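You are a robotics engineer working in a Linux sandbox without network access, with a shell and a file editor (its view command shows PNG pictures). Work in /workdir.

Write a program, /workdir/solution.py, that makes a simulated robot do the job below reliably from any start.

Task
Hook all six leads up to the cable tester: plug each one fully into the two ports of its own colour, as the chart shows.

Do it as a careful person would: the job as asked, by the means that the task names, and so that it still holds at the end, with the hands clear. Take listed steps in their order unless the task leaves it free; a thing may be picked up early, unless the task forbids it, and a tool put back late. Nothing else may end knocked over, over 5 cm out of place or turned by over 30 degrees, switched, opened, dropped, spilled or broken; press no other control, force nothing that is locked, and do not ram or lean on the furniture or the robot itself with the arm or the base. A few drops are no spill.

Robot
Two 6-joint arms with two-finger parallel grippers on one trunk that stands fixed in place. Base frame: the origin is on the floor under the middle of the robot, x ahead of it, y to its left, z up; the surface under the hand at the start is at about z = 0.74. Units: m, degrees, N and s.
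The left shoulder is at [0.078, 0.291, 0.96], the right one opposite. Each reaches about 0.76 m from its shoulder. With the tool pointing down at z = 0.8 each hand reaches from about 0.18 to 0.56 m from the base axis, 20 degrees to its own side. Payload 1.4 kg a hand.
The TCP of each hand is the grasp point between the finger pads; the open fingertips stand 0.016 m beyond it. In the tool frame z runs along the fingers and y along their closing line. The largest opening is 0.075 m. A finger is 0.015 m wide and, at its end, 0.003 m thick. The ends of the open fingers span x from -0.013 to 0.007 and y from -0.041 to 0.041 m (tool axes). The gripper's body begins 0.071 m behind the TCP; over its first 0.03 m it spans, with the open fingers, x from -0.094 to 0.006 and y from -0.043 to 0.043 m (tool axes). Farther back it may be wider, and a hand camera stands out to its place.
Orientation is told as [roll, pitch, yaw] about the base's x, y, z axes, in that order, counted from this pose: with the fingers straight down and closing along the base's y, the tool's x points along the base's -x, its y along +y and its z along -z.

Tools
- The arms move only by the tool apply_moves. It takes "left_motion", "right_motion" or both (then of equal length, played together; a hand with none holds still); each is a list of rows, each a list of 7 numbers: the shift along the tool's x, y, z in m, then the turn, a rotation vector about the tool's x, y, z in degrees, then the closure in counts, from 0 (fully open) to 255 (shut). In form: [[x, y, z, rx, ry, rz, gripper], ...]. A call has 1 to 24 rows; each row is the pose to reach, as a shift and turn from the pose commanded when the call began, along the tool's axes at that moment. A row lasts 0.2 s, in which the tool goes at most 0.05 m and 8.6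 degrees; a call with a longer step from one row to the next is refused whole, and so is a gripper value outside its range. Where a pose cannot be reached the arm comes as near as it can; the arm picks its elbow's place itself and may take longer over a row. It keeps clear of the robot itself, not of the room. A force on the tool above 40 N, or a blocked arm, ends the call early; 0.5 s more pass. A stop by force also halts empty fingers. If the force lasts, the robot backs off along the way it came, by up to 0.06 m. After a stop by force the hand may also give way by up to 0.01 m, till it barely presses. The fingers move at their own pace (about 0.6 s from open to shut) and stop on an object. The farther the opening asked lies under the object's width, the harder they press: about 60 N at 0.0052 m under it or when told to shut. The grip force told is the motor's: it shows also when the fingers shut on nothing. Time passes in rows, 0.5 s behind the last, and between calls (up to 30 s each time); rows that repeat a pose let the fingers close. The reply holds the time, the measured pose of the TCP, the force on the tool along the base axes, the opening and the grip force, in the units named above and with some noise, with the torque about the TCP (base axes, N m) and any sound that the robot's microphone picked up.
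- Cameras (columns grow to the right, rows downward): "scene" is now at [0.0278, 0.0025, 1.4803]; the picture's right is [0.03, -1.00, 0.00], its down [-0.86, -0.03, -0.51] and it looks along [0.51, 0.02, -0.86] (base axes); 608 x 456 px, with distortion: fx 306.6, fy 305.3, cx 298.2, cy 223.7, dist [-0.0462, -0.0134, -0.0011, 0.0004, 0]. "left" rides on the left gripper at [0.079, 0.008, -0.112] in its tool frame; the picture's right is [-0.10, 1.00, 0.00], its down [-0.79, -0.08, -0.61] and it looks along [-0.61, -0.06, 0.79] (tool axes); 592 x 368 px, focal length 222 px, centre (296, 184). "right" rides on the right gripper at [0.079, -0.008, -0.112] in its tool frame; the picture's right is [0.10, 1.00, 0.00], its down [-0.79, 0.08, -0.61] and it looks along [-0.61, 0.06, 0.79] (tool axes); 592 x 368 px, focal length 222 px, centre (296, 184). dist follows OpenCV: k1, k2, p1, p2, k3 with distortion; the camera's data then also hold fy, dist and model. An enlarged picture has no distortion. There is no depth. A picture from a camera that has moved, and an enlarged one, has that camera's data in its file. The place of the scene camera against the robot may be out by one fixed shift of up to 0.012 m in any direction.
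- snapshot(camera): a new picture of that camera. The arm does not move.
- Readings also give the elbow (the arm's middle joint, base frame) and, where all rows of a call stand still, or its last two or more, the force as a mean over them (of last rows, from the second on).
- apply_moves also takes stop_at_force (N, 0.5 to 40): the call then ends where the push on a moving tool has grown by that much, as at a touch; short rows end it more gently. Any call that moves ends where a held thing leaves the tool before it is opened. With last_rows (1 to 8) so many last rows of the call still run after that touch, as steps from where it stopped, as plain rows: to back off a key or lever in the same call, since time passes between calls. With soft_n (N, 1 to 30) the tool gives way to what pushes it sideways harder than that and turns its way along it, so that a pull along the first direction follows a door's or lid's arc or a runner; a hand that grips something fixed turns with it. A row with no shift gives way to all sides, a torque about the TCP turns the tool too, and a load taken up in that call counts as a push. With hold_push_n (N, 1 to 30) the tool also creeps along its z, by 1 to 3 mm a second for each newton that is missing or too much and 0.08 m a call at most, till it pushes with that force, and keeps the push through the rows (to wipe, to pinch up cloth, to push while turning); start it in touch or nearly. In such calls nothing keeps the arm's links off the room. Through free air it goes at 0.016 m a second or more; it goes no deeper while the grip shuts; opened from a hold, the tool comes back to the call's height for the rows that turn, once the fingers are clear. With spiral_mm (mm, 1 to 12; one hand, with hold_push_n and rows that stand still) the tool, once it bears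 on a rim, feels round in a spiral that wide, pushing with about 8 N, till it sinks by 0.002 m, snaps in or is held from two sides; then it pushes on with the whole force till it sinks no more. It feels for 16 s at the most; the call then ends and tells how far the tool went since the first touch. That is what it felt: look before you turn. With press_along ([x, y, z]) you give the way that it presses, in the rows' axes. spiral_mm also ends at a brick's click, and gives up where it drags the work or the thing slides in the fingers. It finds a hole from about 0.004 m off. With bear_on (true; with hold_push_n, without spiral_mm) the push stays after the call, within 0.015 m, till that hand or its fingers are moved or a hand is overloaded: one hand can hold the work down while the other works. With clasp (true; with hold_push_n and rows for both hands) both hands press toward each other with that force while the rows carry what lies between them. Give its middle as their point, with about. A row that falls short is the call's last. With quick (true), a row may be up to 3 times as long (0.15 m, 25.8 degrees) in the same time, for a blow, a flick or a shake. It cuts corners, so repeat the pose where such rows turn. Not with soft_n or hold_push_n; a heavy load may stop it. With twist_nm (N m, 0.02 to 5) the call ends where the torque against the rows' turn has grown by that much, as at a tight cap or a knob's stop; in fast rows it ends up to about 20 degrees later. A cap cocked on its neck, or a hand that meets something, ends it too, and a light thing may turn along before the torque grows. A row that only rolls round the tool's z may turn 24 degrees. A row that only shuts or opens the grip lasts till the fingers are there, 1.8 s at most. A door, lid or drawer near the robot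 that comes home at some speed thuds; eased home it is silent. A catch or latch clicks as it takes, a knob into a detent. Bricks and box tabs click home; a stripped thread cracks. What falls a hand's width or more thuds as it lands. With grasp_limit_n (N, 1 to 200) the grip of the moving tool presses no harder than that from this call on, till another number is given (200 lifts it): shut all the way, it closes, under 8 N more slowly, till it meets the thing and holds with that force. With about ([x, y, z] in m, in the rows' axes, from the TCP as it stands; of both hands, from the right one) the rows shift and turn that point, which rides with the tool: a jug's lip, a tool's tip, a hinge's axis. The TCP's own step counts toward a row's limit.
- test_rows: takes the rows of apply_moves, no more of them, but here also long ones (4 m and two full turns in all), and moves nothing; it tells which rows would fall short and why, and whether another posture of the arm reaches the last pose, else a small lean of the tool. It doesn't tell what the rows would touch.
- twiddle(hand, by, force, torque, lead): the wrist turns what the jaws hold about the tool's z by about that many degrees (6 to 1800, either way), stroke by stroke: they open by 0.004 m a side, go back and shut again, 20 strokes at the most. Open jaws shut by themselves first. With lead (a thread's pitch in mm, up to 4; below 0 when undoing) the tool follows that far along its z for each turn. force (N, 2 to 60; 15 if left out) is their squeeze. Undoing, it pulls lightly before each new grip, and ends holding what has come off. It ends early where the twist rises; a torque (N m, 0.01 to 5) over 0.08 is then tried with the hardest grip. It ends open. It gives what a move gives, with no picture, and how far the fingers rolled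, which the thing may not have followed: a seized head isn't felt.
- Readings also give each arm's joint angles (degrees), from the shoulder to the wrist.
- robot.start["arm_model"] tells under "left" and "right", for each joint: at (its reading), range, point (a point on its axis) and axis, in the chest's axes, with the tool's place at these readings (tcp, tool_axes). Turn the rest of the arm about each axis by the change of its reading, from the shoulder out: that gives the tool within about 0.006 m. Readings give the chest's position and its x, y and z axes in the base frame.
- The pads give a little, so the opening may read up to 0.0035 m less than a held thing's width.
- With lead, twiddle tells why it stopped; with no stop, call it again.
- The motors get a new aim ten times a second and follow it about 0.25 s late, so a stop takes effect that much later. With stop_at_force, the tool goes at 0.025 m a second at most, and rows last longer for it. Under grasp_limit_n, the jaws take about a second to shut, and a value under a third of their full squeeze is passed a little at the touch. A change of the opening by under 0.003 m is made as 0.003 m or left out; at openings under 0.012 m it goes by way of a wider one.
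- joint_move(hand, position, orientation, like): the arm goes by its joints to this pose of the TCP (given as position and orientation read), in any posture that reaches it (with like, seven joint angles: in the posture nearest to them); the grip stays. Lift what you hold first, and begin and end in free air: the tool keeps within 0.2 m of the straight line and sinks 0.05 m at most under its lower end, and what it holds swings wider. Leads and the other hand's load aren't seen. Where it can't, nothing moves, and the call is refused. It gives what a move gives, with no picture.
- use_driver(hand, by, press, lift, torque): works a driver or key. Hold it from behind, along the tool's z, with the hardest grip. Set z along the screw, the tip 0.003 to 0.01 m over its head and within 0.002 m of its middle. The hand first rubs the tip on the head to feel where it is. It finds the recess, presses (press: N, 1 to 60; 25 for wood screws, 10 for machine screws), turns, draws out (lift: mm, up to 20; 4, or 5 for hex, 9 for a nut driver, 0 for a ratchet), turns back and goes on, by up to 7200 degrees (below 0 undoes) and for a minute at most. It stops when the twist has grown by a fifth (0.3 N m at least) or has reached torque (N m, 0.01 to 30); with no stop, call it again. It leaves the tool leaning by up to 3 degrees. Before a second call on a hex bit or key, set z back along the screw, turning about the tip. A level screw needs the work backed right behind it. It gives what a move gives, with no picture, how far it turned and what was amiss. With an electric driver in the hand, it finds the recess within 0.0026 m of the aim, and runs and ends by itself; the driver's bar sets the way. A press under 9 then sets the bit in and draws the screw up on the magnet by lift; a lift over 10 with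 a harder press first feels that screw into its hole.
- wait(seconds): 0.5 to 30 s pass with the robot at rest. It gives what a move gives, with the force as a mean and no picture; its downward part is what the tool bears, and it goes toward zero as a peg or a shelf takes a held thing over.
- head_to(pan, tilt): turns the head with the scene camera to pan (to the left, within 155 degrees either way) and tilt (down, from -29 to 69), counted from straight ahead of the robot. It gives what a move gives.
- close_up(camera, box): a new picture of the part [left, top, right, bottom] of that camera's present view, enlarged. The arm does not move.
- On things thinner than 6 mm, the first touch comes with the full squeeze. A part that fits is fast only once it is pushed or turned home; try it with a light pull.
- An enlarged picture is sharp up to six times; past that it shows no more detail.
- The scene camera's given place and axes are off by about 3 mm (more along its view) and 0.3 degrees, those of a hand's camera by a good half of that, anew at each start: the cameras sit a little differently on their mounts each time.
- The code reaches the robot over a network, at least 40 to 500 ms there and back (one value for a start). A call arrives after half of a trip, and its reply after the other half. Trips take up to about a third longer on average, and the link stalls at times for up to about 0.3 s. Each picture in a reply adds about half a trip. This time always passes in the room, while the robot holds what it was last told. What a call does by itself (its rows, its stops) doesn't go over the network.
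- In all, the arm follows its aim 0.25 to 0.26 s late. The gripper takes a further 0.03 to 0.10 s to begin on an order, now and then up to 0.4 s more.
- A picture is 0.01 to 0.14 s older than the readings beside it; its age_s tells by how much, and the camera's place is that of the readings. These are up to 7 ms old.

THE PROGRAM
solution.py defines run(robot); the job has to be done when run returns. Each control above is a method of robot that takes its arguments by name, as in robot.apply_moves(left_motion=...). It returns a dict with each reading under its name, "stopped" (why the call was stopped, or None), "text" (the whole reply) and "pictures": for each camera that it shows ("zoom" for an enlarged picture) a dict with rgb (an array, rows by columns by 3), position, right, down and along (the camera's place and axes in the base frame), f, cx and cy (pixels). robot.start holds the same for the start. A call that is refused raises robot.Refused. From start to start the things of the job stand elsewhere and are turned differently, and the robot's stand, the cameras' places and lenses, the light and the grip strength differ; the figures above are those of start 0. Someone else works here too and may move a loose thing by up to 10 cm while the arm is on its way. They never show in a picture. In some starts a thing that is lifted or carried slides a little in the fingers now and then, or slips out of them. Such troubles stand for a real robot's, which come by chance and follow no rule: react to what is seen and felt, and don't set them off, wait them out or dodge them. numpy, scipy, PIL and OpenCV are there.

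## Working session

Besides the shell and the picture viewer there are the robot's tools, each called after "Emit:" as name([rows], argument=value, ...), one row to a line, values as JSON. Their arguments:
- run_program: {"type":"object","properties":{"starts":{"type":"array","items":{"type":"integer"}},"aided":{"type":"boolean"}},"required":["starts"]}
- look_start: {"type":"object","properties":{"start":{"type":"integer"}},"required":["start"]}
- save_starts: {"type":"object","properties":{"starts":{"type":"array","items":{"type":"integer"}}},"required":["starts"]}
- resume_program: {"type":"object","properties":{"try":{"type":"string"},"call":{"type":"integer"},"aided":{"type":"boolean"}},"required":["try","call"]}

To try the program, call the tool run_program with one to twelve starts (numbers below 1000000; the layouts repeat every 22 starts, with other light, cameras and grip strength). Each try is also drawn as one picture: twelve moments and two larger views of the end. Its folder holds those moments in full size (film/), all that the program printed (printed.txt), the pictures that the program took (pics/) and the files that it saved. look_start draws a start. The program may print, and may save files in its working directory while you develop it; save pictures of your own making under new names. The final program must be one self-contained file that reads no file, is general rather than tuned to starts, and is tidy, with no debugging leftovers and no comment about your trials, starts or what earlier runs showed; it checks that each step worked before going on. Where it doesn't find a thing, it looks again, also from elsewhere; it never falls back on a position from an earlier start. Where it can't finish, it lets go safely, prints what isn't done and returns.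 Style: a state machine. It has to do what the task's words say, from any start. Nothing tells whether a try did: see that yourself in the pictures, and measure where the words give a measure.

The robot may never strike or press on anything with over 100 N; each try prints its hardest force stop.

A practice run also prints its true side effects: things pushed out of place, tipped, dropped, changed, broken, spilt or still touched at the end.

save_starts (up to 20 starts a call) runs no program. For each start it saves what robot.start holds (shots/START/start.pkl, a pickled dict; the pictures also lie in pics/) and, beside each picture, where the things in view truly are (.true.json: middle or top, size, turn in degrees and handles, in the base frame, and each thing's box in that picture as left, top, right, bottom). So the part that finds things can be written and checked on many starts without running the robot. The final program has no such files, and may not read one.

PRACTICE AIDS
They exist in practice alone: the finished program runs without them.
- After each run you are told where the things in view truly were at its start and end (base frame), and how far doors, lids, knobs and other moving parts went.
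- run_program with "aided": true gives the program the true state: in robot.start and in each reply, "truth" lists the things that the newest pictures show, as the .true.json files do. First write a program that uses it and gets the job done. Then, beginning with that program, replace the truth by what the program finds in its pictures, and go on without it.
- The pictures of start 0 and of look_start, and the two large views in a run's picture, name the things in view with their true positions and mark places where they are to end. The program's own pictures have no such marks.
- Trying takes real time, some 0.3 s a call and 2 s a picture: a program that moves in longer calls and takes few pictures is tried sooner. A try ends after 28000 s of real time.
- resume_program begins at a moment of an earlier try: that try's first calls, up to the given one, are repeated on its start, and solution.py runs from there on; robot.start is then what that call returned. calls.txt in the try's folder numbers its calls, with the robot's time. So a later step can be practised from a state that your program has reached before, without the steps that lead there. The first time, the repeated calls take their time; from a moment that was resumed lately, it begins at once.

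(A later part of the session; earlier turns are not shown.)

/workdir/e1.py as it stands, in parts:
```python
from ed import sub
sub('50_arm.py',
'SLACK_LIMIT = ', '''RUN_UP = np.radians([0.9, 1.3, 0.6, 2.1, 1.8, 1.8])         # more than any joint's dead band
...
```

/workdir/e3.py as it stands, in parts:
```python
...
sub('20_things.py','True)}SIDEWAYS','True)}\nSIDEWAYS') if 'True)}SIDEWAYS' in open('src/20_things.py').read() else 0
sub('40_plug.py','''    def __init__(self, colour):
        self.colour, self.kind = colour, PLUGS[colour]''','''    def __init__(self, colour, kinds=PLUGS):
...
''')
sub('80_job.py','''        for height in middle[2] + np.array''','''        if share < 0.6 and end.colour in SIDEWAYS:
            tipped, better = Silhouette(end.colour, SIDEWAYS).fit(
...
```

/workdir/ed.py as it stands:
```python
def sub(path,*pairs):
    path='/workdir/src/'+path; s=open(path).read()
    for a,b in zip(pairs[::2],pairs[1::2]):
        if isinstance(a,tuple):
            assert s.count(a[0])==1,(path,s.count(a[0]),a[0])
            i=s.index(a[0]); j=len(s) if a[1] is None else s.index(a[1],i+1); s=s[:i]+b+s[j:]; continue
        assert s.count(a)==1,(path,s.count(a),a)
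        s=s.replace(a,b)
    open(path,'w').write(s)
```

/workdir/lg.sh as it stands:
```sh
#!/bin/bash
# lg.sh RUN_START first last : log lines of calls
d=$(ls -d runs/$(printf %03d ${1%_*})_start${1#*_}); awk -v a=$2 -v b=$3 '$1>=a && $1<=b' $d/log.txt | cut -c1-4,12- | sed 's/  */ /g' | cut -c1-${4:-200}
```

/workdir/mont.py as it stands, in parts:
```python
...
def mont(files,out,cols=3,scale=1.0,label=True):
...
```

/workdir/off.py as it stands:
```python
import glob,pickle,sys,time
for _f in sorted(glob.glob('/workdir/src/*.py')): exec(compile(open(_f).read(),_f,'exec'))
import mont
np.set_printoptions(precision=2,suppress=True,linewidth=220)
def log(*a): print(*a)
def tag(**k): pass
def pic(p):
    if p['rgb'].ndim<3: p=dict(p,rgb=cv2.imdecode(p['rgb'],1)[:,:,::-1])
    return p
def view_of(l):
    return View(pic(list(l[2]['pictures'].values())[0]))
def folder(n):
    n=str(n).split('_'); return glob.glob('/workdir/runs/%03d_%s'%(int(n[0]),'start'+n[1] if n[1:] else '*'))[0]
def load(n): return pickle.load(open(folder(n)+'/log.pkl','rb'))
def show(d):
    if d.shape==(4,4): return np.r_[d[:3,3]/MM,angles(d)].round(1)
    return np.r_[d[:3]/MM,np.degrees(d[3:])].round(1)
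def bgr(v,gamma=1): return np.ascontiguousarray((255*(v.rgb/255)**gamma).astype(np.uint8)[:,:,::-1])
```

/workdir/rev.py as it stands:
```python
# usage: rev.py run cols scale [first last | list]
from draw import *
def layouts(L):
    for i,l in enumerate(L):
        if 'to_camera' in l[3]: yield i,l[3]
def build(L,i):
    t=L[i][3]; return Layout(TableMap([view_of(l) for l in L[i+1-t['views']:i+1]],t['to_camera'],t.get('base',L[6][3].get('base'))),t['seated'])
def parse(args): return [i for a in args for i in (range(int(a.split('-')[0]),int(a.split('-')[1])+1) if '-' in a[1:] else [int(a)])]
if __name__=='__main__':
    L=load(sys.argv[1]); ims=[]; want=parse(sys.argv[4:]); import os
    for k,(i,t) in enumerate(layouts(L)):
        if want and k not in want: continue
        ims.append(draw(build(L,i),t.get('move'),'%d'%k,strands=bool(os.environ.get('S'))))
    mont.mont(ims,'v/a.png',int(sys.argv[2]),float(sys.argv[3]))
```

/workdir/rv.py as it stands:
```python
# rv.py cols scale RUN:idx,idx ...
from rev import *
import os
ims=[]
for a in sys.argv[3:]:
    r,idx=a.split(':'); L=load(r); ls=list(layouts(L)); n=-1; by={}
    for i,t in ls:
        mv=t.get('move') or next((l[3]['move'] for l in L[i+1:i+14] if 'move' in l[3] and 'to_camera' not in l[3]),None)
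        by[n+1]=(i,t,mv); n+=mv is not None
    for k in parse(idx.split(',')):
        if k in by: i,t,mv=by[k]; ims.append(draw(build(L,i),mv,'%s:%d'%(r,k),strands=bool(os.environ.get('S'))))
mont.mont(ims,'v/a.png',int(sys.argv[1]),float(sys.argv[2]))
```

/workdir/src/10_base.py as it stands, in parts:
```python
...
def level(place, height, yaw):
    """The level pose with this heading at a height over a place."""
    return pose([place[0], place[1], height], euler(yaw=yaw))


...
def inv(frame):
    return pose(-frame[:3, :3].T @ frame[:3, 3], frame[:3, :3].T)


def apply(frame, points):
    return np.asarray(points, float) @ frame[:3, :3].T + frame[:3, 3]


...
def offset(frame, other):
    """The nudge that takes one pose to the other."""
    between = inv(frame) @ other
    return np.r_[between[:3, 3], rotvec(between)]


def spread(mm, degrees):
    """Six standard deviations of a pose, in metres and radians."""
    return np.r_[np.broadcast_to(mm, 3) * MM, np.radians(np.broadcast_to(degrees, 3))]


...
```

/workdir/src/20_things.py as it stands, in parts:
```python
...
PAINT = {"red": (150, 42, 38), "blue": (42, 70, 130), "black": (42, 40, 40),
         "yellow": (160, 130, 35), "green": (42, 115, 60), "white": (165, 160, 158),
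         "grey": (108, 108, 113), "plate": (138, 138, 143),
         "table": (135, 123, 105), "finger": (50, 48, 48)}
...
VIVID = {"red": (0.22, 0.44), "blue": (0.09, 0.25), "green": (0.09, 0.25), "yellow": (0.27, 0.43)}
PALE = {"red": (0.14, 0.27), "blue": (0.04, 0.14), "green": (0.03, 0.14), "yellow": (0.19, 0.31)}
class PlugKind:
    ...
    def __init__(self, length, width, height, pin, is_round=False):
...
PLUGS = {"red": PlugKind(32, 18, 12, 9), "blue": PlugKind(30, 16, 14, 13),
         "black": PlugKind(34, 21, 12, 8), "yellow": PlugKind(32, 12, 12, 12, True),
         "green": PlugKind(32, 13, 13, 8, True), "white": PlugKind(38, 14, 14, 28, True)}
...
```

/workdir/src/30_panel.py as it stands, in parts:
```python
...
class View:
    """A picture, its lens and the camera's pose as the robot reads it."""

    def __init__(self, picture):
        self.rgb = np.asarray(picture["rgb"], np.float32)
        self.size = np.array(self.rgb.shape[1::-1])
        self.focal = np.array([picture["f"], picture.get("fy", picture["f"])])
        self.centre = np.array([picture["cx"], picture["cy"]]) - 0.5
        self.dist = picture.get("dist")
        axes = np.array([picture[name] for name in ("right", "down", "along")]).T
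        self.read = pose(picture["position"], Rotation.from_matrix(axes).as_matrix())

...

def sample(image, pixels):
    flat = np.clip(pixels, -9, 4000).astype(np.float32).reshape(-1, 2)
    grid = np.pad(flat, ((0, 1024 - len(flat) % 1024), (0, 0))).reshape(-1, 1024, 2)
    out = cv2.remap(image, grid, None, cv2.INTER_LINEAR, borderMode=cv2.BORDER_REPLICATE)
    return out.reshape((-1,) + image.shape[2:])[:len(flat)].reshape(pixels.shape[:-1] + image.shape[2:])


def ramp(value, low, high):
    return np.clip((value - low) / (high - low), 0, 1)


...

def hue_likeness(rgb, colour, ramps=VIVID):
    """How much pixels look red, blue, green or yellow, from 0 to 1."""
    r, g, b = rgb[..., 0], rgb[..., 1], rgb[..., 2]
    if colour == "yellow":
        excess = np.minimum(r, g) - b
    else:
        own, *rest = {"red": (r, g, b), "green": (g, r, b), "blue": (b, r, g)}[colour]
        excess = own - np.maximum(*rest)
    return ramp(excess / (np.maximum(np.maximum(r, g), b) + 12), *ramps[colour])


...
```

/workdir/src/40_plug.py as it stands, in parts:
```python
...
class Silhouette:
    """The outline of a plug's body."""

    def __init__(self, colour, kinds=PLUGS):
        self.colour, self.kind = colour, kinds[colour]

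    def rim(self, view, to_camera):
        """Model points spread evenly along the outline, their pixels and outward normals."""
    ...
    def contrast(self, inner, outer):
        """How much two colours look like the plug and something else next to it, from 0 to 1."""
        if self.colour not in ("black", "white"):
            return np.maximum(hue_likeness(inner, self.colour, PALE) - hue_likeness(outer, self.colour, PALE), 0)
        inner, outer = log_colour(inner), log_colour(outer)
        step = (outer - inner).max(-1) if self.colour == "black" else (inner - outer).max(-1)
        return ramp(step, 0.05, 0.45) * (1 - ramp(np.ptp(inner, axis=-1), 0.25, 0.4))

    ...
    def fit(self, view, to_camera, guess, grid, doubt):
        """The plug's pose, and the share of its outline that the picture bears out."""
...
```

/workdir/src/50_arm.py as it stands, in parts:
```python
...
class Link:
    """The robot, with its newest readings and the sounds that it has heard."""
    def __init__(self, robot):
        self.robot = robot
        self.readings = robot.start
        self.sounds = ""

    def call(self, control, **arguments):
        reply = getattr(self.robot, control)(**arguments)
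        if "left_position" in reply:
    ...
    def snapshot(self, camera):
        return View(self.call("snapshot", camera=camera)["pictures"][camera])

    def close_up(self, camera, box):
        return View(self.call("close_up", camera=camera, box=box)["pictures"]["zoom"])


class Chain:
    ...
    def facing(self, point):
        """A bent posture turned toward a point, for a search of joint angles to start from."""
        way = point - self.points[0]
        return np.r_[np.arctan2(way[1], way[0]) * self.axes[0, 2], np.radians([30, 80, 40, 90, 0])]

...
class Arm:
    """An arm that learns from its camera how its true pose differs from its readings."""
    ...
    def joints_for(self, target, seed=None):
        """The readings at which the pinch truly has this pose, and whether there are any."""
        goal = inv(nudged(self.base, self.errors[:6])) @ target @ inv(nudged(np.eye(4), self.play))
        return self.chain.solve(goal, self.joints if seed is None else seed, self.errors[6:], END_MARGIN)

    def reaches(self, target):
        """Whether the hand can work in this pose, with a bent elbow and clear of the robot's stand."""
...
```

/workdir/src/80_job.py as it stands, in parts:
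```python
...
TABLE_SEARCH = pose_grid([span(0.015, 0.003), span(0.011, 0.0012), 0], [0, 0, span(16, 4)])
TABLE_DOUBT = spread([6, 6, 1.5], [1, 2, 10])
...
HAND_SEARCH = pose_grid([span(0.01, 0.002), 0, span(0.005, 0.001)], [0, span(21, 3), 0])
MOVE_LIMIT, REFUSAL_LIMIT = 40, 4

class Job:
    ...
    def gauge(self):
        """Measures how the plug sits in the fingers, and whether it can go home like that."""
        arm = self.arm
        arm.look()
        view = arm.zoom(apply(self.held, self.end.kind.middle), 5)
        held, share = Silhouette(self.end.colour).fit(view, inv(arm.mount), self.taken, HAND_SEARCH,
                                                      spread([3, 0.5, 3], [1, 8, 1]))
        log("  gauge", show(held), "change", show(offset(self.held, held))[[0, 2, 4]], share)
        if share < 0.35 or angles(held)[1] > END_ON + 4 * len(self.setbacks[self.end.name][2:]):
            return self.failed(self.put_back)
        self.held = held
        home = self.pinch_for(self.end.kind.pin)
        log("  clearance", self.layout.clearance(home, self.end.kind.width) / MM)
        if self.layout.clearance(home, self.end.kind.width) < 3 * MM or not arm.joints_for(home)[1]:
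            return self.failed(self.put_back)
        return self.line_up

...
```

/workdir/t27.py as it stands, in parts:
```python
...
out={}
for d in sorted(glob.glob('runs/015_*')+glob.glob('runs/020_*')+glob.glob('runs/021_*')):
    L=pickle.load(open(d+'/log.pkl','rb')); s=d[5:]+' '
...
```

View /workdir/v/a.png

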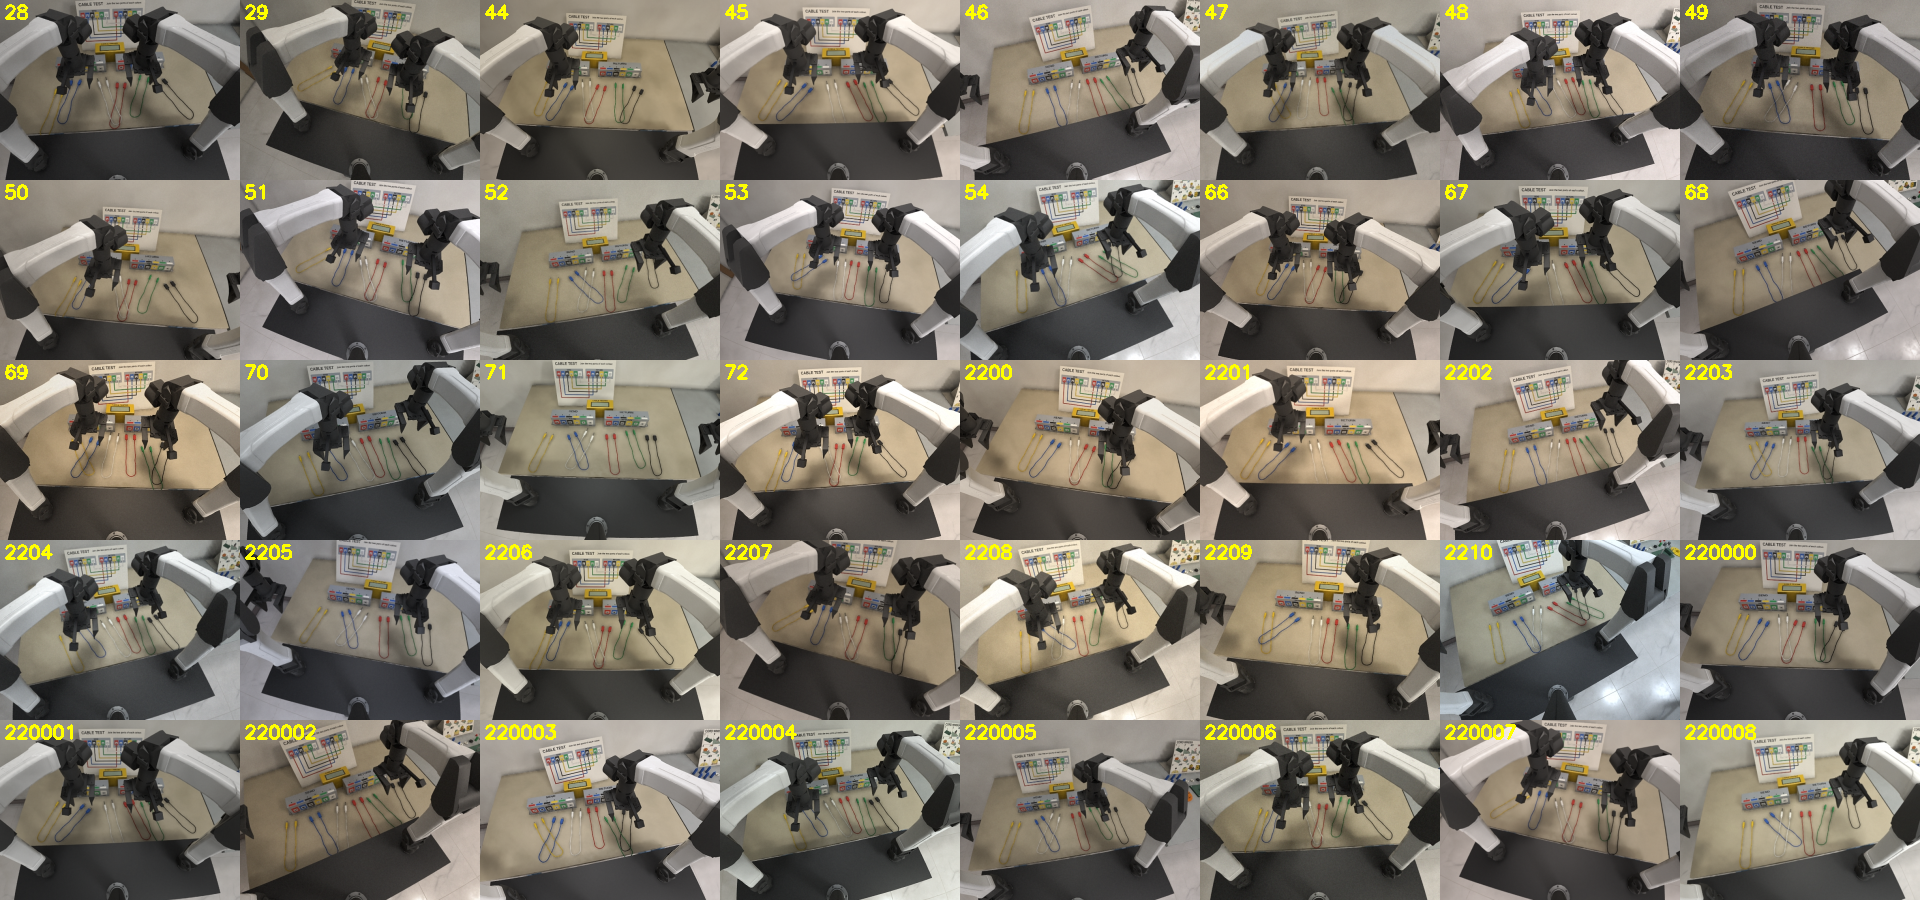

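```bash
cd /workdir && cp -r src old/src_v4 && python3 - <<'E'
from ed import sub
sub('30_panel.py','''    def __init__(self, picture):
        self.rgb = np.asarray(picture["rgb"], np.float32)
''','''    def __init__(self, picture, gains=1.0):
        self.rgb = (np.asarray(picture["rgb"]) * gains).astype(np.float32)
''','''def sample(image, pixels):''','''def colour_gains(picture):
    """The gains that undo a camera's colour cast, from a picture that mostly shows the table."""
    pixels = cv2.resize(View(picture).rgb, (64, 48), interpolation=cv2.INTER_AREA)[12:36, 8:56].reshape(-1, 3) + 1
    tints = pixels / pixels.mean(1, keepdims=True)
    by_warmth = tints[np.argsort(tints[:, 0] - tints[:, 2])]
    table = np.median(by_warmth[len(tints) // 2:-len(tints) // 8], axis=0)
    return np.clip(PAINT["table"] / np.mean(PAINT["table"]) / table, 0.8, 1.25)


def sample(image, pixels):''')
sub('50_arm.py','''        self.sounds = ""

''','''        self.sounds = ""
        self.gains = {camera: colour_gains(picture) for camera, picture in robot.start["pictures"].items()}

''','''["pictures"][camera])''','''["pictures"][camera], self.gains[camera])''','''["pictures"]["zoom"])''','''["pictures"]["zoom"], self.gains[camera])''')
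E
cat > t26.py <<'E'
from off import *
import os
if not os.path.exists('fits2.pkl'):
    data=[]
    for d in sorted(glob.glob('runs/020_*')+glob.glob('runs/021_*')):
        L=pickle.load(open(d+'/log.pkl','rb')); G={c:colour_gains(pic(p)) for c,p in L[0][2]['pictures'].items()}; print(d,G)
        data+=[(d[5:],i,l,G[l[1]['camera']]) for i,l in enumerate(L) if 'fit' in l[3]]
    pickle.dump(data,open('fits2.pkl','wb'))
data=pickle.load(open('fits2.pkl','rb')); ims=[]; sh=[]
for d,i,l,g in data:
    t=l[3]; c=t['colour']; hand=not(t['mount'][2,3]>.06 or abs(t['guess'][1,3])>.002)
    if (not hand and abs(t['guess'][2,3]-PLUGS[c].height/2)>1e-4): continue
    p=pic(list(l[2]['pictures'].values())[0]); v=View(p,g)
    H,s=Silhouette(c).fit(v,inv(t['mount']),t['guess'],*((HAND_SEARCH,spread([3,.5,3],[1,8,1])) if hand else (TABLE_SEARCH,TABLE_DOUBT)))
    df=show(offset(t['fit'],H)); sh.append((hand,s))
    if (np.abs(df[:3]).max()>1.5 or np.abs(df[3:]).max()>2.5):
        print(d,i,c,'H' if hand else 'T',df,'%.2f'%s,show(H)[4])
        im=bgr(v,.7)
        for H,col in zip((t['fit'],H),((255,0,255),(0,255,0))):
            for p in Silhouette(c).rim(v,inv(t['mount'])@H)[1][::2]: cv2.circle(im,tuple(p.round().astype(int)),2,col,-1)
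        im=np.ascontiguousarray(im[::-1,::-1][30:-30,135:-135]); cv2.putText(im,d[1:3]+d[9:]+' '+str(i),(4,22),0,.7,(0,255,255),2); ims.append(im)
sh=np.array(sh); print(len(sh),sh[sh[:,0]==1].mean(0),sh[sh[:,0]==0].mean(0))
mont.mont(ims,'v/a.png',8,.7)
E
sed -i 's/(255\*(v.rgb\/255)\*\*gamma)/(255*np.clip(v.rgb\/255,0,1)**gamma)/' off.py
sed -i 's/^PALE = .*/PALE = {"red": (0.13, 0.24), "blue": (0.0, 0.09), "green": (0.02, 0.11), "yellow": (0.19, 0.31)}/' src/20_things.py
time python3 t26.py | cut -c1-170 | sed 's/array//g;s/, dtype=float32//g'
```

```text
runs/020_start0 {'scene': ([0.98, 0.99, 1.03]), 'right': ([1.01, 0.99, 1.  ]), 'left': ([1.01, 1.01, 0.98])}
runs/020_start1 {'scene': ([1.02, 0.99, 0.98]), 'right': ([1.02, 0.99, 0.98]), 'left': ([1.  , 0.99, 1.01])}
runs/020_start10 {'scene': ([1.  , 0.98, 1.01]), 'right': ([1.01, 0.98, 1.01]), 'left': ([1.01, 0.99, 0.99])}
runs/020_start3 {'scene': ([1.01, 0.98, 1.02]), 'right': ([1.03, 0.97, 1.  ]), 'left': ([1.05, 0.97, 0.98])}
runs/020_start5 {'scene': ([1.01, 0.98, 1.01]), 'right': ([0.99, 0.99, 1.04]), 'left': ([1.02, 0.98, 1.  ])}
runs/020_start6 {'scene': ([0.96, 0.99, 1.07]), 'right': ([1.02, 0.98, 1.  ]), 'left': ([0.96, 0.98, 1.08])}
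runs/020_start7 {'scene': ([1.04, 0.98, 0.98]), 'right': ([1.  , 0.97, 1.03]), 'left': ([1.05, 0.98, 0.97])}
runs/020_start8 {'scene': ([1.  , 0.99, 1.01]), 'right': ([1.03, 0.99, 0.98]), 'left': ([1.01, 0.98, 1.01])}
runs/021_start22 {'scene': ([1.05, 0.99, 0.96]), 'right': ([1.02, 1.  , 0.97]), 'left': ([0.98, 1.01, 1.02])}
runs/021_start24 {'scene': ([1.  , 0.98, 1.03]), 'right': ([1.01, 0.98, 1.01]), 'left': ([1.  , 0.98, 1.02])}
runs/021_start26 {'scene': ([1.06, 0.97, 0.96]), 'right': ([1.  , 0.99, 1.01]), 'left': ([1.03, 0.99, 0.98])}
runs/021_start27 {'scene': ([1.01, 0.99, 1.  ]), 'right': ([0.99, 0.99, 1.02]), 'left': ([0.97, 1.  , 1.04])}
runs/021_start28 {'scene': ([1.01, 0.99, 0.99]), 'right': ([0.89, 1.03, 1.13]), 'left': ([0.98, 0.99, 1.04])}
runs/021_start29 {'scene': ([0.99, 0.98, 1.03]), 'right': ([0.95, 0.99, 1.08]), 'left': ([0.97, 0.99, 1.05])}
runs/021_start31 {'scene': ([1.  , 0.97, 1.04]), 'right': ([0.98, 0.98, 1.06]), 'left': ([0.96, 0.99, 1.07])}
runs/021_start32 {'scene': ([1.01, 0.98, 1.01]), 'right': ([0.97, 0.99, 1.05]), 'left': ([1.01, 0.99, 1.  ])}
020_start1 449 yellow H [-0.5  0.1  2.2  0.3 -4.1  0.4] 0.87 13.7
020_start1 502 yellow H [-0.   0.1  5.1  0.  -9.7  0.1] 0.75 5.1
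020_start1 514 yellow H [ -0.2   0.1   5.3   0.2 -10.2   0.1] 0.75 4.9
020_start1 597 yellow H [ 0.2 -0.  -1.6 -0.1  2.9 -0.1] 0.83 15.6
020_start1 654 yellow H [-0.8  0.1 -3.1  0.   5.8  0.3] 0.43 20.8
020_start10 92 blue T [-2.4  0.4  0.9  0.7  1.1  0.2] 0.70 0.8
020_start10 98 blue H [-1.8  0.1  0.5 -0.1  0.7 -0.4] 0.69 0.2
020_start10 227 blue H [ -3.5  -0.    7.3   0.3 -15.    0.4] 0.64 0.1
020_start10 252 blue H [ -3.8   0.    8.7  -0.4 -18.4   0.5] 0.60 -0.2
020_start10 277 blue H [ 1.2 -0.  -4.5 -0.6  8.5 -0.4] 0.47 17.8
020_start10 302 blue H [ -3.1  -0.2   6.5   0.1 -13.4   0.2] 0.68 3.9
020_start10 513 black H [-0.4  0.  -4.5 -0.2  8.1  0. ] 0.33 31.4
020_start3 248 red T [-2.8  0.5  1.2  0.3  1.  -0.1] 0.93 -0.0
020_start6 92 blue T [-1.1  0.5  3.1  0.1 -6.1  0.9] 0.73 -5.7
020_start6 267 blue T [ 1.  -0.1  0.8  0.  -3.1 -0.4] 0.78 1.7
020_start6 295 green T [-2.5  0.2  1.   0.3  1.3 -0.1] 0.91 0.8
020_start7 87 blue H [-1.8  0.   0.5  0.1  0.6 -0.5] 0.60 -0.1
020_start7 412 red T [-4.3  0.7  1.4  0.   1.5 -0.4] 0.91 6.0
020_start8 60 blue T [-2.2  0.6  3.6 -0.1 -5.2  0.7] 0.67 -5.9
020_start8 209 red T [-3.7  0.5  1.5 -0.   1.3 -0.4] 0.87 0.2
021_start24 112 blue T [-0.7  0.5  2.5  0.2 -5.2  1. ] 0.73 -4.7
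021_start27 79 blue T [-0.3  0.3  2.5 -0.2 -5.3  0.7] 0.79 -5.1
021_start28 115 green T [-2.6 -0.1  1.   0.3  1.3  0. ] 0.94 1.0
021_start28 147 blue T [-2.2  0.4  3.2  0.3 -4.7  0.7] 0.69 -4.2
021_start28 250 blue H [-0.8 -0.1  4.6  0.5 -9.7 -0.1] 0.70 -0.2
021_start28 268 blue H [-0.1 -0.1  4.4  0.5 -9.6 -0.3] 0.76 1.4
021_start28 320 blue H [ -2.9   0.    7.8  -0.5 -16.5   0.1] 0.69 -0.1
021_start28 359 blue H [ -4.5  -0.    7.7  -0.  -15.6   0.5] 0.63 0.4
021_start28 566 blue H [ -1.7  -0.1   7.4  -0.  -15.6  -0.3] 0.71 -1.6
021_start28 582 blue H [ -2.5   0.    8.   -0.7 -17.    0.2] 0.65 -1.8
021_start28 598 blue H [ -2.2   0.    7.6  -0.6 -16.1   0.1] 0.67 -1.8
021_start28 614 blue H [ -0.5   0.1   8.1  -0.7 -17.8  -0.4] 0.67 -2.8
021_start28 720 blue T [-2.2 -0.3  0.8 -0.8  1.   0.3] 0.88 3.0
021_start28 726 blue H [ -2.6   0.1   5.9  -0.8 -12.2   0.3] 0.69 3.2
021_start28 744 blue H [ -3.6  -0.    6.4  -0.4 -13.1   0.5] 0.67 3.7
021_start28 760 blue H [ -3.5  -0.    6.5  -0.4 -13.2   0.6] 0.70 3.6
021_start28 776 blue H [ -4.5  -0.    6.4  -0.4 -12.9   0.8] 0.71 3.9
021_start28 888 blue H [ -1.9  -0.1   5.1   0.6 -10.3  -0.1] 0.64 3.6
021_start28 906 blue H [ -3.8  -0.    5.6  -0.2 -11.3   0.5] 0.67 6.1
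021_start28 920 blue H [-2.9 -0.   4.4  0.  -8.7  0.2] 0.65 7.5
021_start28 934 blue H [-0.7  0.   3.8 -0.2 -8.  -0.2] 0.63 8.5
021_start32 94 blue T [ 0.1  0.4  2.5  0.1 -6.2  1. ] 0.76 -5.9
512 [1.   0.67] [0.   0.93]
real	0m20.100s
user	0m19.119s
sys	0m1.146s
```

View /workdir/v/a.png

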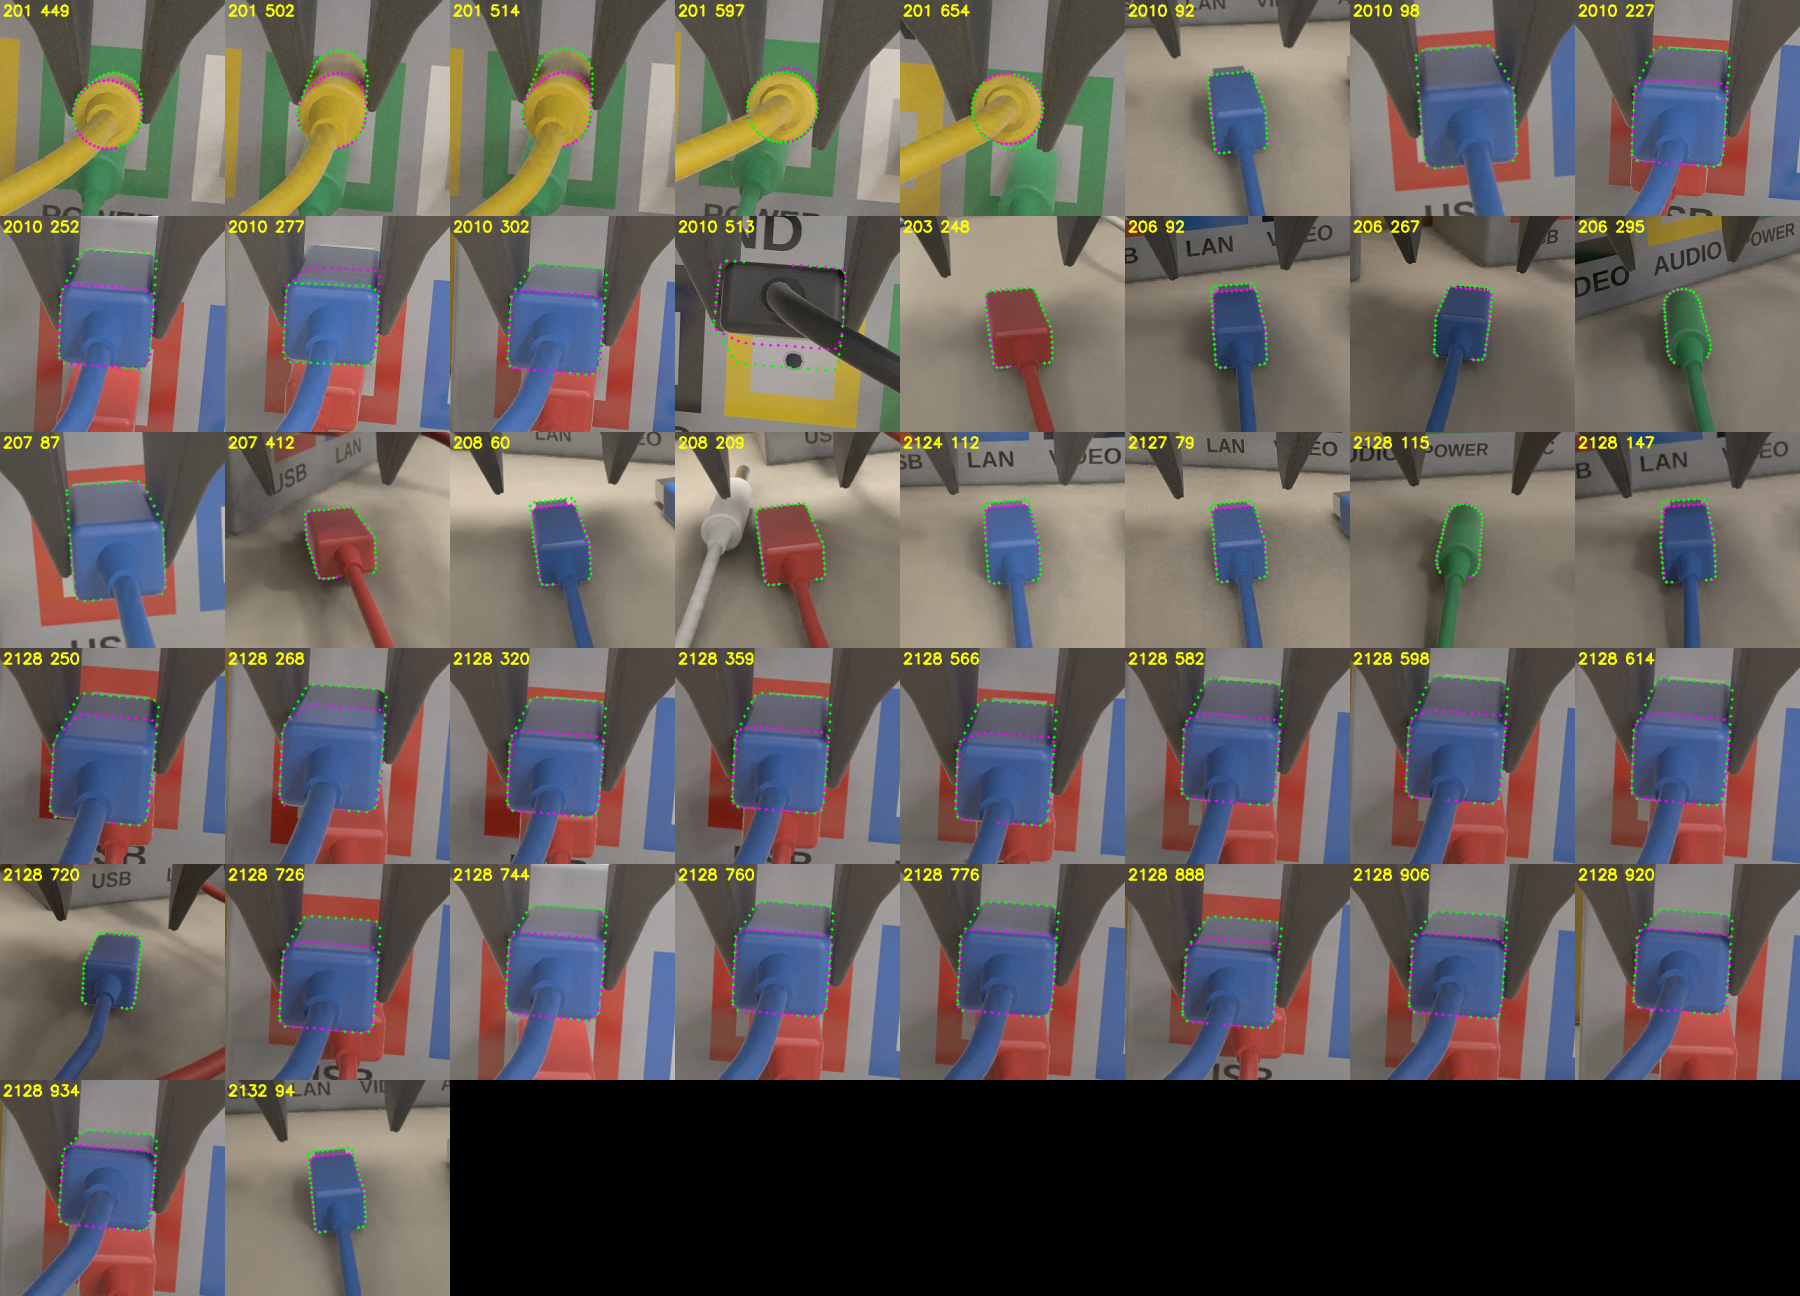

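```bash
cd /workdir && python3 - <<'E'
from ed import sub
sub('30_panel.py','def hue_likeness(rgb, colour, ramps=VIVID):','def hue_likeness(rgb, colour, glare=0.0):',
'''    return ramp(excess / (np.maximum(np.maximum(r, g), b) + 12), *ramps[colour])''',
'''    low, high = (float(vivid + glare * (pale - vivid)) for vivid, pale in zip(VIVID[colour], PALE[colour]))
    return ramp(excess / (np.maximum(np.maximum(r, g), b) + 12), low, high)''')
sub('40_plug.py','''    def __init__(self, colour, kinds=PLUGS):
        self.colour, self.kind = colour, kinds[colour]''','''    def __init__(self, colour, kinds=PLUGS, glare=0.6):
        self.colour, self.kind, self.glare = colour, kinds[colour], glare''',
'''            return np.maximum(hue_likeness(inner, self.colour, PALE) - hue_likeness(outer, self.colour, PALE), 0)''',
'''            inner, outer = (hue_likeness(side, self.colour, self.glare) for side in (inner, outer))
            return np.maximum(inner - outer, 0)''')
sub('80_job.py','''        held, share = Silhouette(self.end.colour).fit(view, inv(arm.mount), self.taken, HAND_SEARCH,
                                                      spread([3, 0.5, 3], [1, 8, 1]))''',
'''        held, share = Silhouette(self.end.colour, glare=1).fit(view, inv(arm.mount), self.taken, HAND_SEARCH, HAND_DOUBT)''',
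'''MOVE_LIMIT, REFUSAL''','''HAND_DOUBT = spread([3, 0.5, 3], [1, 8, 1])
MOVE_LIMIT, REFUSAL''')
E
sed -i 's/H,s=Silhouette(c)/H,s=Silhouette(c,glare=1 if hand else .6)/' t26.py; python3 t26.py | grep -v "blue H" | cut -c1-100
./lg.sh 21_32 269 372 170 | grep -v -E "ranks|clearance|miss"; ./lg.sh 21_29 399 412 170 | grep -v -E "ranks|clearance|miss"; grep -h "stopped in" runs/021_*/log.txt | grep -v "as much as was asked;" | grep -v blocked | cut -c1-200
```

```text
020_start1 449 yellow H [-0.5  0.1  2.2  0.3 -4.1  0.4] 0.87 13.7
020_start1 502 yellow H [-0.   0.1  5.1  0.  -9.7  0.1] 0.75 5.1
020_start1 514 yellow H [ -0.2   0.1   5.3   0.2 -10.2   0.1] 0.75 4.9
020_start1 597 yellow H [ 0.2 -0.  -1.6 -0.1  2.9 -0.1] 0.83 15.6
020_start1 654 yellow H [-0.8  0.1 -3.1  0.   5.8  0.3] 0.43 20.8
020_start10 513 black H [-0.4  0.  -4.5 -0.2  8.1  0. ] 0.33 31.4
020_start3 248 red T [-2.7  0.5  1.1  0.2  1.  -0.1] 0.90 -0.0
020_start6 92 blue T [-0.9  0.5  3.1  0.1 -6.2  0.9] 0.72 -5.8
020_start6 267 blue T [ 1.8 -0.   0.6  0.2 -3.4 -0.6] 0.72 1.4
020_start6 295 green T [-2.2  0.2  0.9  0.4  1.1 -0.1] 0.90 0.7
020_start7 412 red T [-3.7  0.7  1.2  0.1  1.3 -0.4] 0.87 5.8
020_start8 60 blue T [-2.1  0.1  3.6 -0.2 -5.5 -0.3] 0.64 -6.2
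020_start8 209 red T [-3.7  0.5  1.5  0.   1.5 -0.4] 0.86 0.3
021_start28 115 green T [-2.3 -0.1  0.9  0.3  1.1  0. ] 0.85 0.9
021_start28 147 blue T [-1.   0.4  2.8  0.2 -5.3  0.7] 0.71 -4.8
021_start28 720 blue T [-2.2 -0.3  0.7 -0.8  1.   0.3] 0.87 3.0
512 [1.   0.67] [0.   0.93]
 269 ===== 9 blue RETURN right PLUG [-107.1 167.9 7. ] [-0. 0.] 
 274 sight [ 3.4 1.1 -1.9 -0.1 0.1 1.8] 0.96
 277 shut [ 3.4 1.5 2. 0.2 -0.9 0.1] width 15.00 16.00
 280 gauge [15.5 0. -1.1 1.9 2. -0.1] change [-0.1 -3.4 1.2] 0.70
 295 WITHDRAW
 297 press to 25.4 f -1 tip [ 1.28 2.66 -14.45] [-4.1, 8.2, 3.0]
 298 SLACK [-0.38 -0.27 0.2 -0.14 7.29 -2.16]
 300 look False 296 [ 0.4 -5.1 -1.5 -0.4 0.2 -0.4]
 301 gauge [15.2 1.1 3.4 1.2 -7.8 1.9] change [-0.5 4.5 -9.8] 0.55
 301 FAILED in gauge
 301 put back [-65. -12. 2.5 0. 0. -30.8]
 305 >> ["stopped in row 2 (right hand): the force on the tool changed by as much as was asked; the commanded pose now lies on the row's line, as far along as the tool go
 313 ===== 10 green SEND right PLUG [-119.8 -106.8 46. ] [-0. 0.] 
 315 look False 256 [-4.2 -0.1 -1.2 -0.5 0.3 -0.3]
 318 sight [ 4.3 -0.4 -1.6 0. 0.1 -1. ] 0.84
 321 shut [ 0. 0.5 -0.2 0.1 -0.2 -0.2] width 11.40 13.00
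 322 >> ['stopped in row 15 (right hand): the force on the tool passed its limit at 44 N (the readings are from after the stop); the commanded pose is now the measured on
 322 FAILED in carry
 322 put back [-110. -72. 2.5 0. -0. 38.7]
 333 ===== 11 blue RETURN right PLUG [-30.4 -4.4 -45.5] [-0. 0.] 
 338 sight [-7.3 -2.4 4.4 -0.4 2.1 5. ] 0.39
 338 sight sideways [-0.8 -0.8 1. -0.3 -0. 4.9] 0.31
 338 sight raised [-7.5 -2.5 4.1 -1.1 7.5 4.7] 0.35
 338 sight raised [-8.5 -6.6 14.9 0.1 -2.4 -3.7] 0.25
 338 sight raised [-10.6 -4.9 25.7 2.4 -13.4 0.4] 0.19
 338 FAILED in take_plug
 343 ===== 12 blue RETURN right PLUG [-32.8 -2.4 -45.5] [-0. 0.] 
 348 sight [-3.5 -2.2 4.5 -0.6 2.9 4.7] 0.41
 348 sight sideways [ 1.9 -0.8 1.6 -0.4 0. 4.7] 0.34
 348 sight raised [-1.9 -2. 3.2 -1.3 19.5 5.3] 0.81
 348 sight raised [-13.7 -4.5 15.3 -0.5 4.5 1.7] 0.22
 348 sight raised [-13.5 -5.8 25. 5.1 -5.3 -0.9] 0.08
 351 shut [ 0.7 0.9 -0.5 0.4 -0.1 0.1] width 15.00 16.00
 354 gauge [13.6 0.4 1.4 0.2 7.9 0.7] change [-3.3 -3.3 7.8] 0.60
 361 press to 4.0 f 3 tip [ 3.79 0.22 -0.4 ] [-6.8, -0.1, -0.3]
 362 >> ['heard: snap']
 363 press to 11.8 f 20 tip [12.57 0.27 -0.28] [0.9, 0.3, -1.2]
 371 drag cost 0.56 0
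 371 ===== 13 green SEND right SLIDE [-85.9 -42. 43. ] [-0. 0.] [-114.6 -33.3 43. ]
 399 ===== 16 green SEND left PLUG [-116.5 -103.8 25.5] [-0. 0.] 
 404 sight [ 2.9 0.4 -1.5 -0.1 1.6 1.5] 0.83
 407 shut [ 6. -7. 4. -1.3 -0.2 0.6] width 11.20 13.00
 410 gauge [11.9 -0.8 0.6 0. -0.8 -3.1] change [-2.8 0.4 -1. ] 0.81
 410 FAILED in gauge
 410 put back [-65. 24. 2.5 0. -0. 31.4]
 140  206.7    >> ["stopped in row 4 (left hand): the force on the tool passed its limit at 72 N (the readings are from after the stop) (hand on the robot's body); the commanded pose is now the measur
 141  208.1    >> ["stopped in row 3 (left hand): the force on the tool changed by as much as was asked (hand on the robot's body); the commanded pose now lies on the row's line, as far along as the t
 142  209.5    >> ["stopped in row 3 (left hand): the force on the tool changed by as much as was asked (hand on the robot's body); the commanded pose now lies on the row's line, as far along as the t
 734 1004.9    >> ['stopped in row 6 (right hand): the force on the tool passed its limit at 40 N (the readings are from after the stop); the commanded pose is now the measured one']
 322  436.4    >> ['stopped in row 15 (right hand): the force on the tool passed its limit at 44 N (the readings are from after the stop); the commanded pose is now the measured one']
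```

```bash
cd /workdir && ./lg.sh 21_32 280 297 150; python3 rv.py 3 0.85 21_32:0,4,5,6,7,8,9,10,11,13,16,19
```

```text
 280 gauge [15.5 0. -1.1 1.9 2. -0.1] change [-0.1 -3.4 1.2] 0.70
 280 clearance 7.89
 283 miss [-2.43 10.43 -2.18] sag [ 0. 0.03 -0.31 0.07 2.35 -0.48]
 285 miss [-0.69 6.77 -0.43] sag [-0.15 0.06 -0.3 0.01 3.45 -1.12]
 287 miss [ 0.46 5.11 -0.59] sag [-0.25 -0.07 -0.24 0.12 4.39 -1.61]
 289 miss [0.58 4. 0.48] sag [-0.31 -0.06 -0.3 0.45 5.16 -1.49]
 291 miss [ 0.15 2.94 -0.35] sag [-0.35 -0.2 0.35 -0.4 5.77 -1.63]
 293 miss [-0.77 2.49 -0.09] sag [-0.28 -0.09 -0.19 0.39 6.43 -1.84]
 295 miss [-0.09 2.31 0.48] sag [-0.3 -0.06 -0.03 0.14 6.94 -1.93]
 295 WITHDRAW
 297 press to 25.4 f -1 tip [ 1.28 2.66 -14.45] [-4.1, 8.2, 3.0]
```

View /workdir/v/a.png

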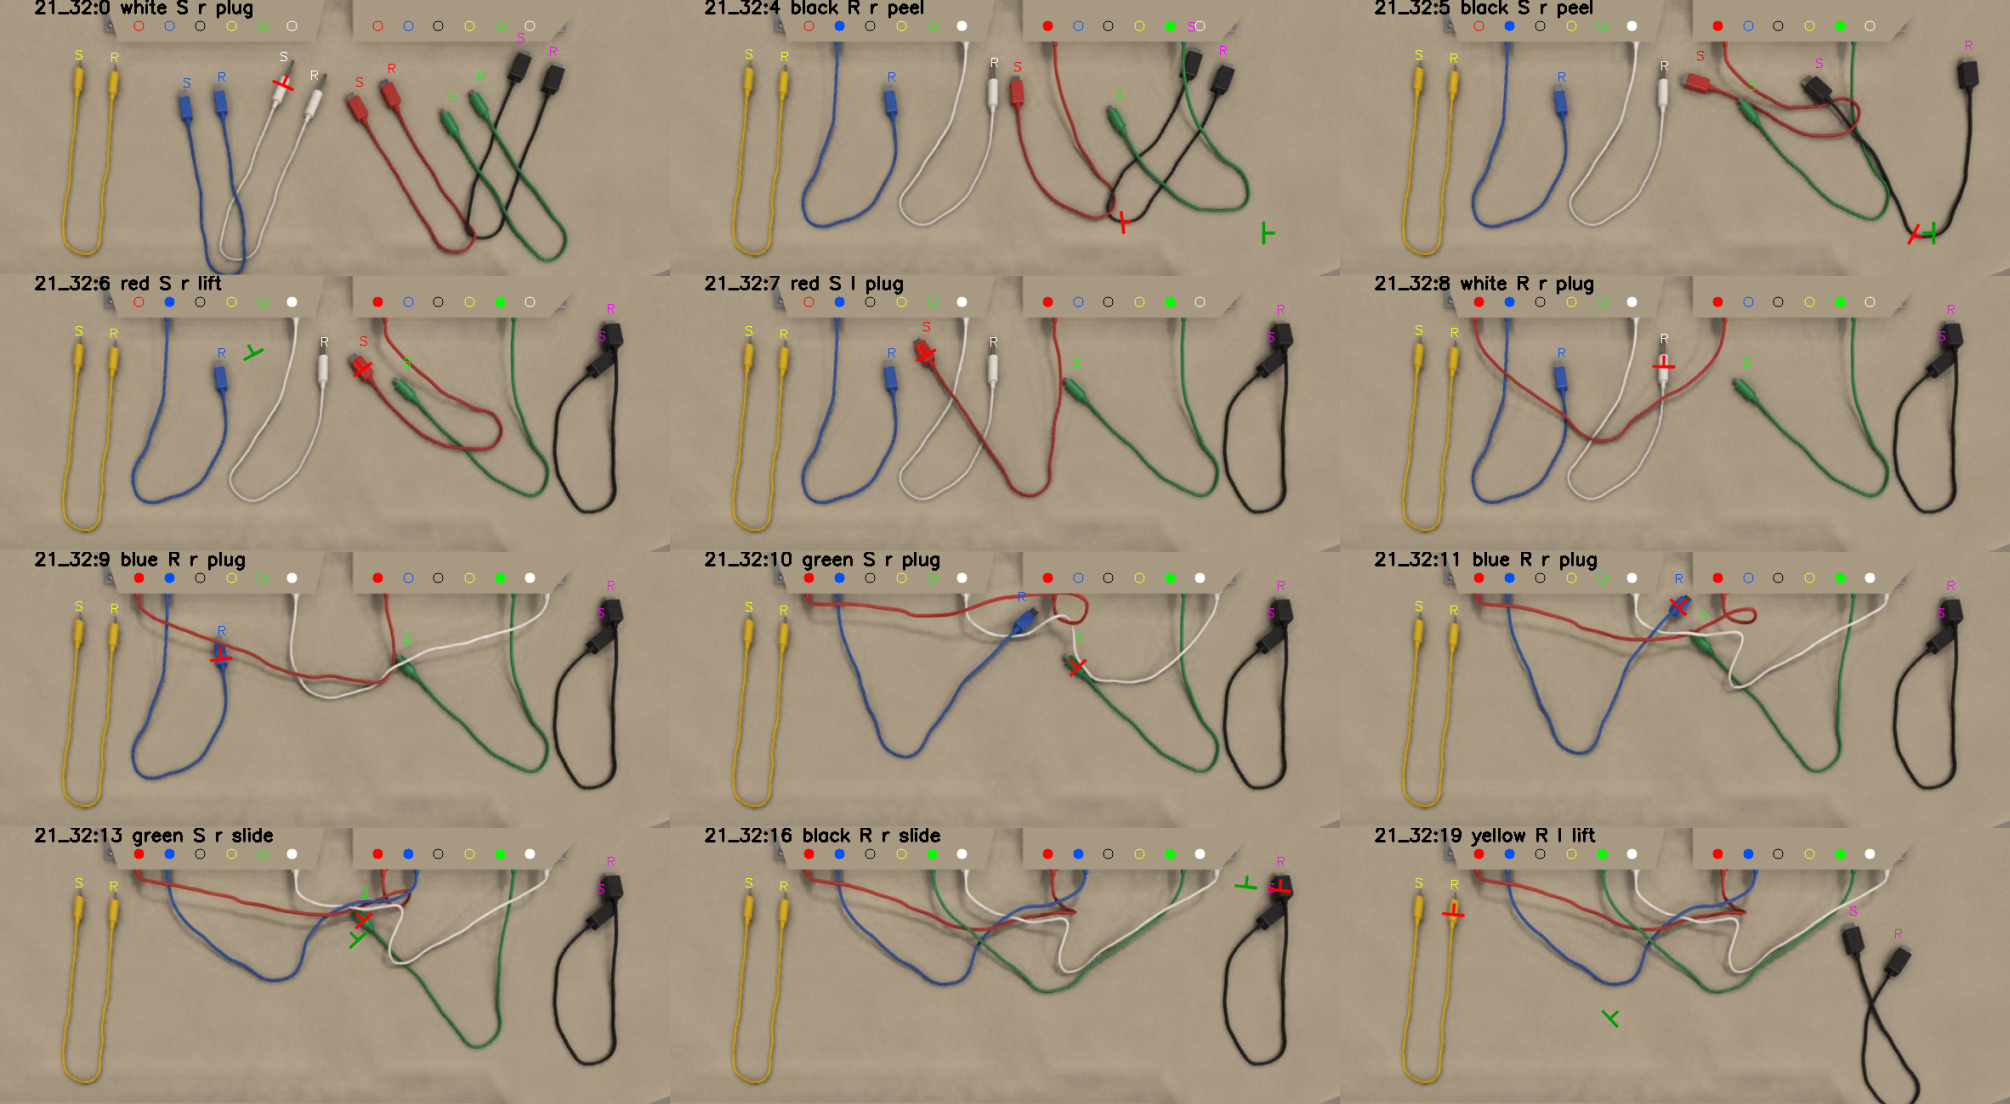

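```bash
cd /workdir && cat t17.py; cat > t29.py <<'E'
from rev import *
L=load('21_31')
class R: start=dict(L[0][2],pictures={c:pic(p) for c,p in L[0][2]['pictures'].items()})
lk=Link(R); base=[l[3]['base'] for l in L if 'base' in l[3]][0]
a=Arm(lk,'right'); a.base=base
print('y   ',np.arange(-.2,.11,.04))
for x in np.arange(-.3,-.05,.04):
    print('%.2f'%x,[min([h for h in range(-130,1,5) if a.reaches(level([x,y],.003,h))],default=None) for y in np.arange(-.2,.11,.04)])
print(np.degrees(a.chain.limits))
print(np.degrees(a.joints_for(level([-.23,-.07],.003,-70),a.chain.facing(apply(inv(base),[-.23,-.07,0])))[0]))
E
python3 t29.py
```

```text
# replan offline: t17.py cols scale RUN:idx,idx ...
from rev import *
ims=[]
for a in sys.argv[3:]:
    r,idx=a.split(':'); L=load(r); ls=list(layouts(L))
    base=[l[3]['base'] for l in L if 'base' in l[3]][0]
    for k in parse(idx.split(',')):
        i,t=ls[k]; t.setdefault('base',base); lay=build(L,i); arms=arms_of(L,base)
        for arm,e in zip(arms,t['errors']): arm.errors=e
        t0=time.time(); print(r,k,end=''); m=Planner(lay,arms,t.get('setbacks',{n:[] for n in PORTS})).best_move([])
        if m: print('   ->',m.way,m.end.name,m.arm.side,show(m.stance)[4:],'%.1fs'%(time.time()-t0))
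        ims.append(draw(lay,m and (m.end.name,m.arm.side,m.place@m.stance,m.spot,m.way),'%s:%d'%(r,k),strands=False))
mont.mont(ims,'v/a.png',int(sys.argv[1]),float(sys.argv[2]))
y    [-0.2  -0.16 -0.12 -0.08 -0.04  0.    0.04  0.08]
-0.30 [None, None, None, None, None, None, None, None]
-0.26 [-70, -60, -55, None, None, None, None, None]
-0.22 [-75, -65, -60, -55, -55, -50, -45, -45]
-0.18 [-75, -70, -65, -60, -60, -55, -50, -45]
-0.14 [-80, -75, -70, -65, -60, -60, -55, -40]
-0.10 [-85, -80, -75, -70, -65, -60, -45, -30]
-0.06 [-85, -80, -75, -70, -60, -50, -35, -20]
[[-148.  173.]
 [ -88.  118.]
 [  16.  175.]
 [ -88.   88.]
 [   2.  178.]
 [-118.  118.]]
[ 49.73  42.55  98.82  55.36 119.94 115.  ]
```

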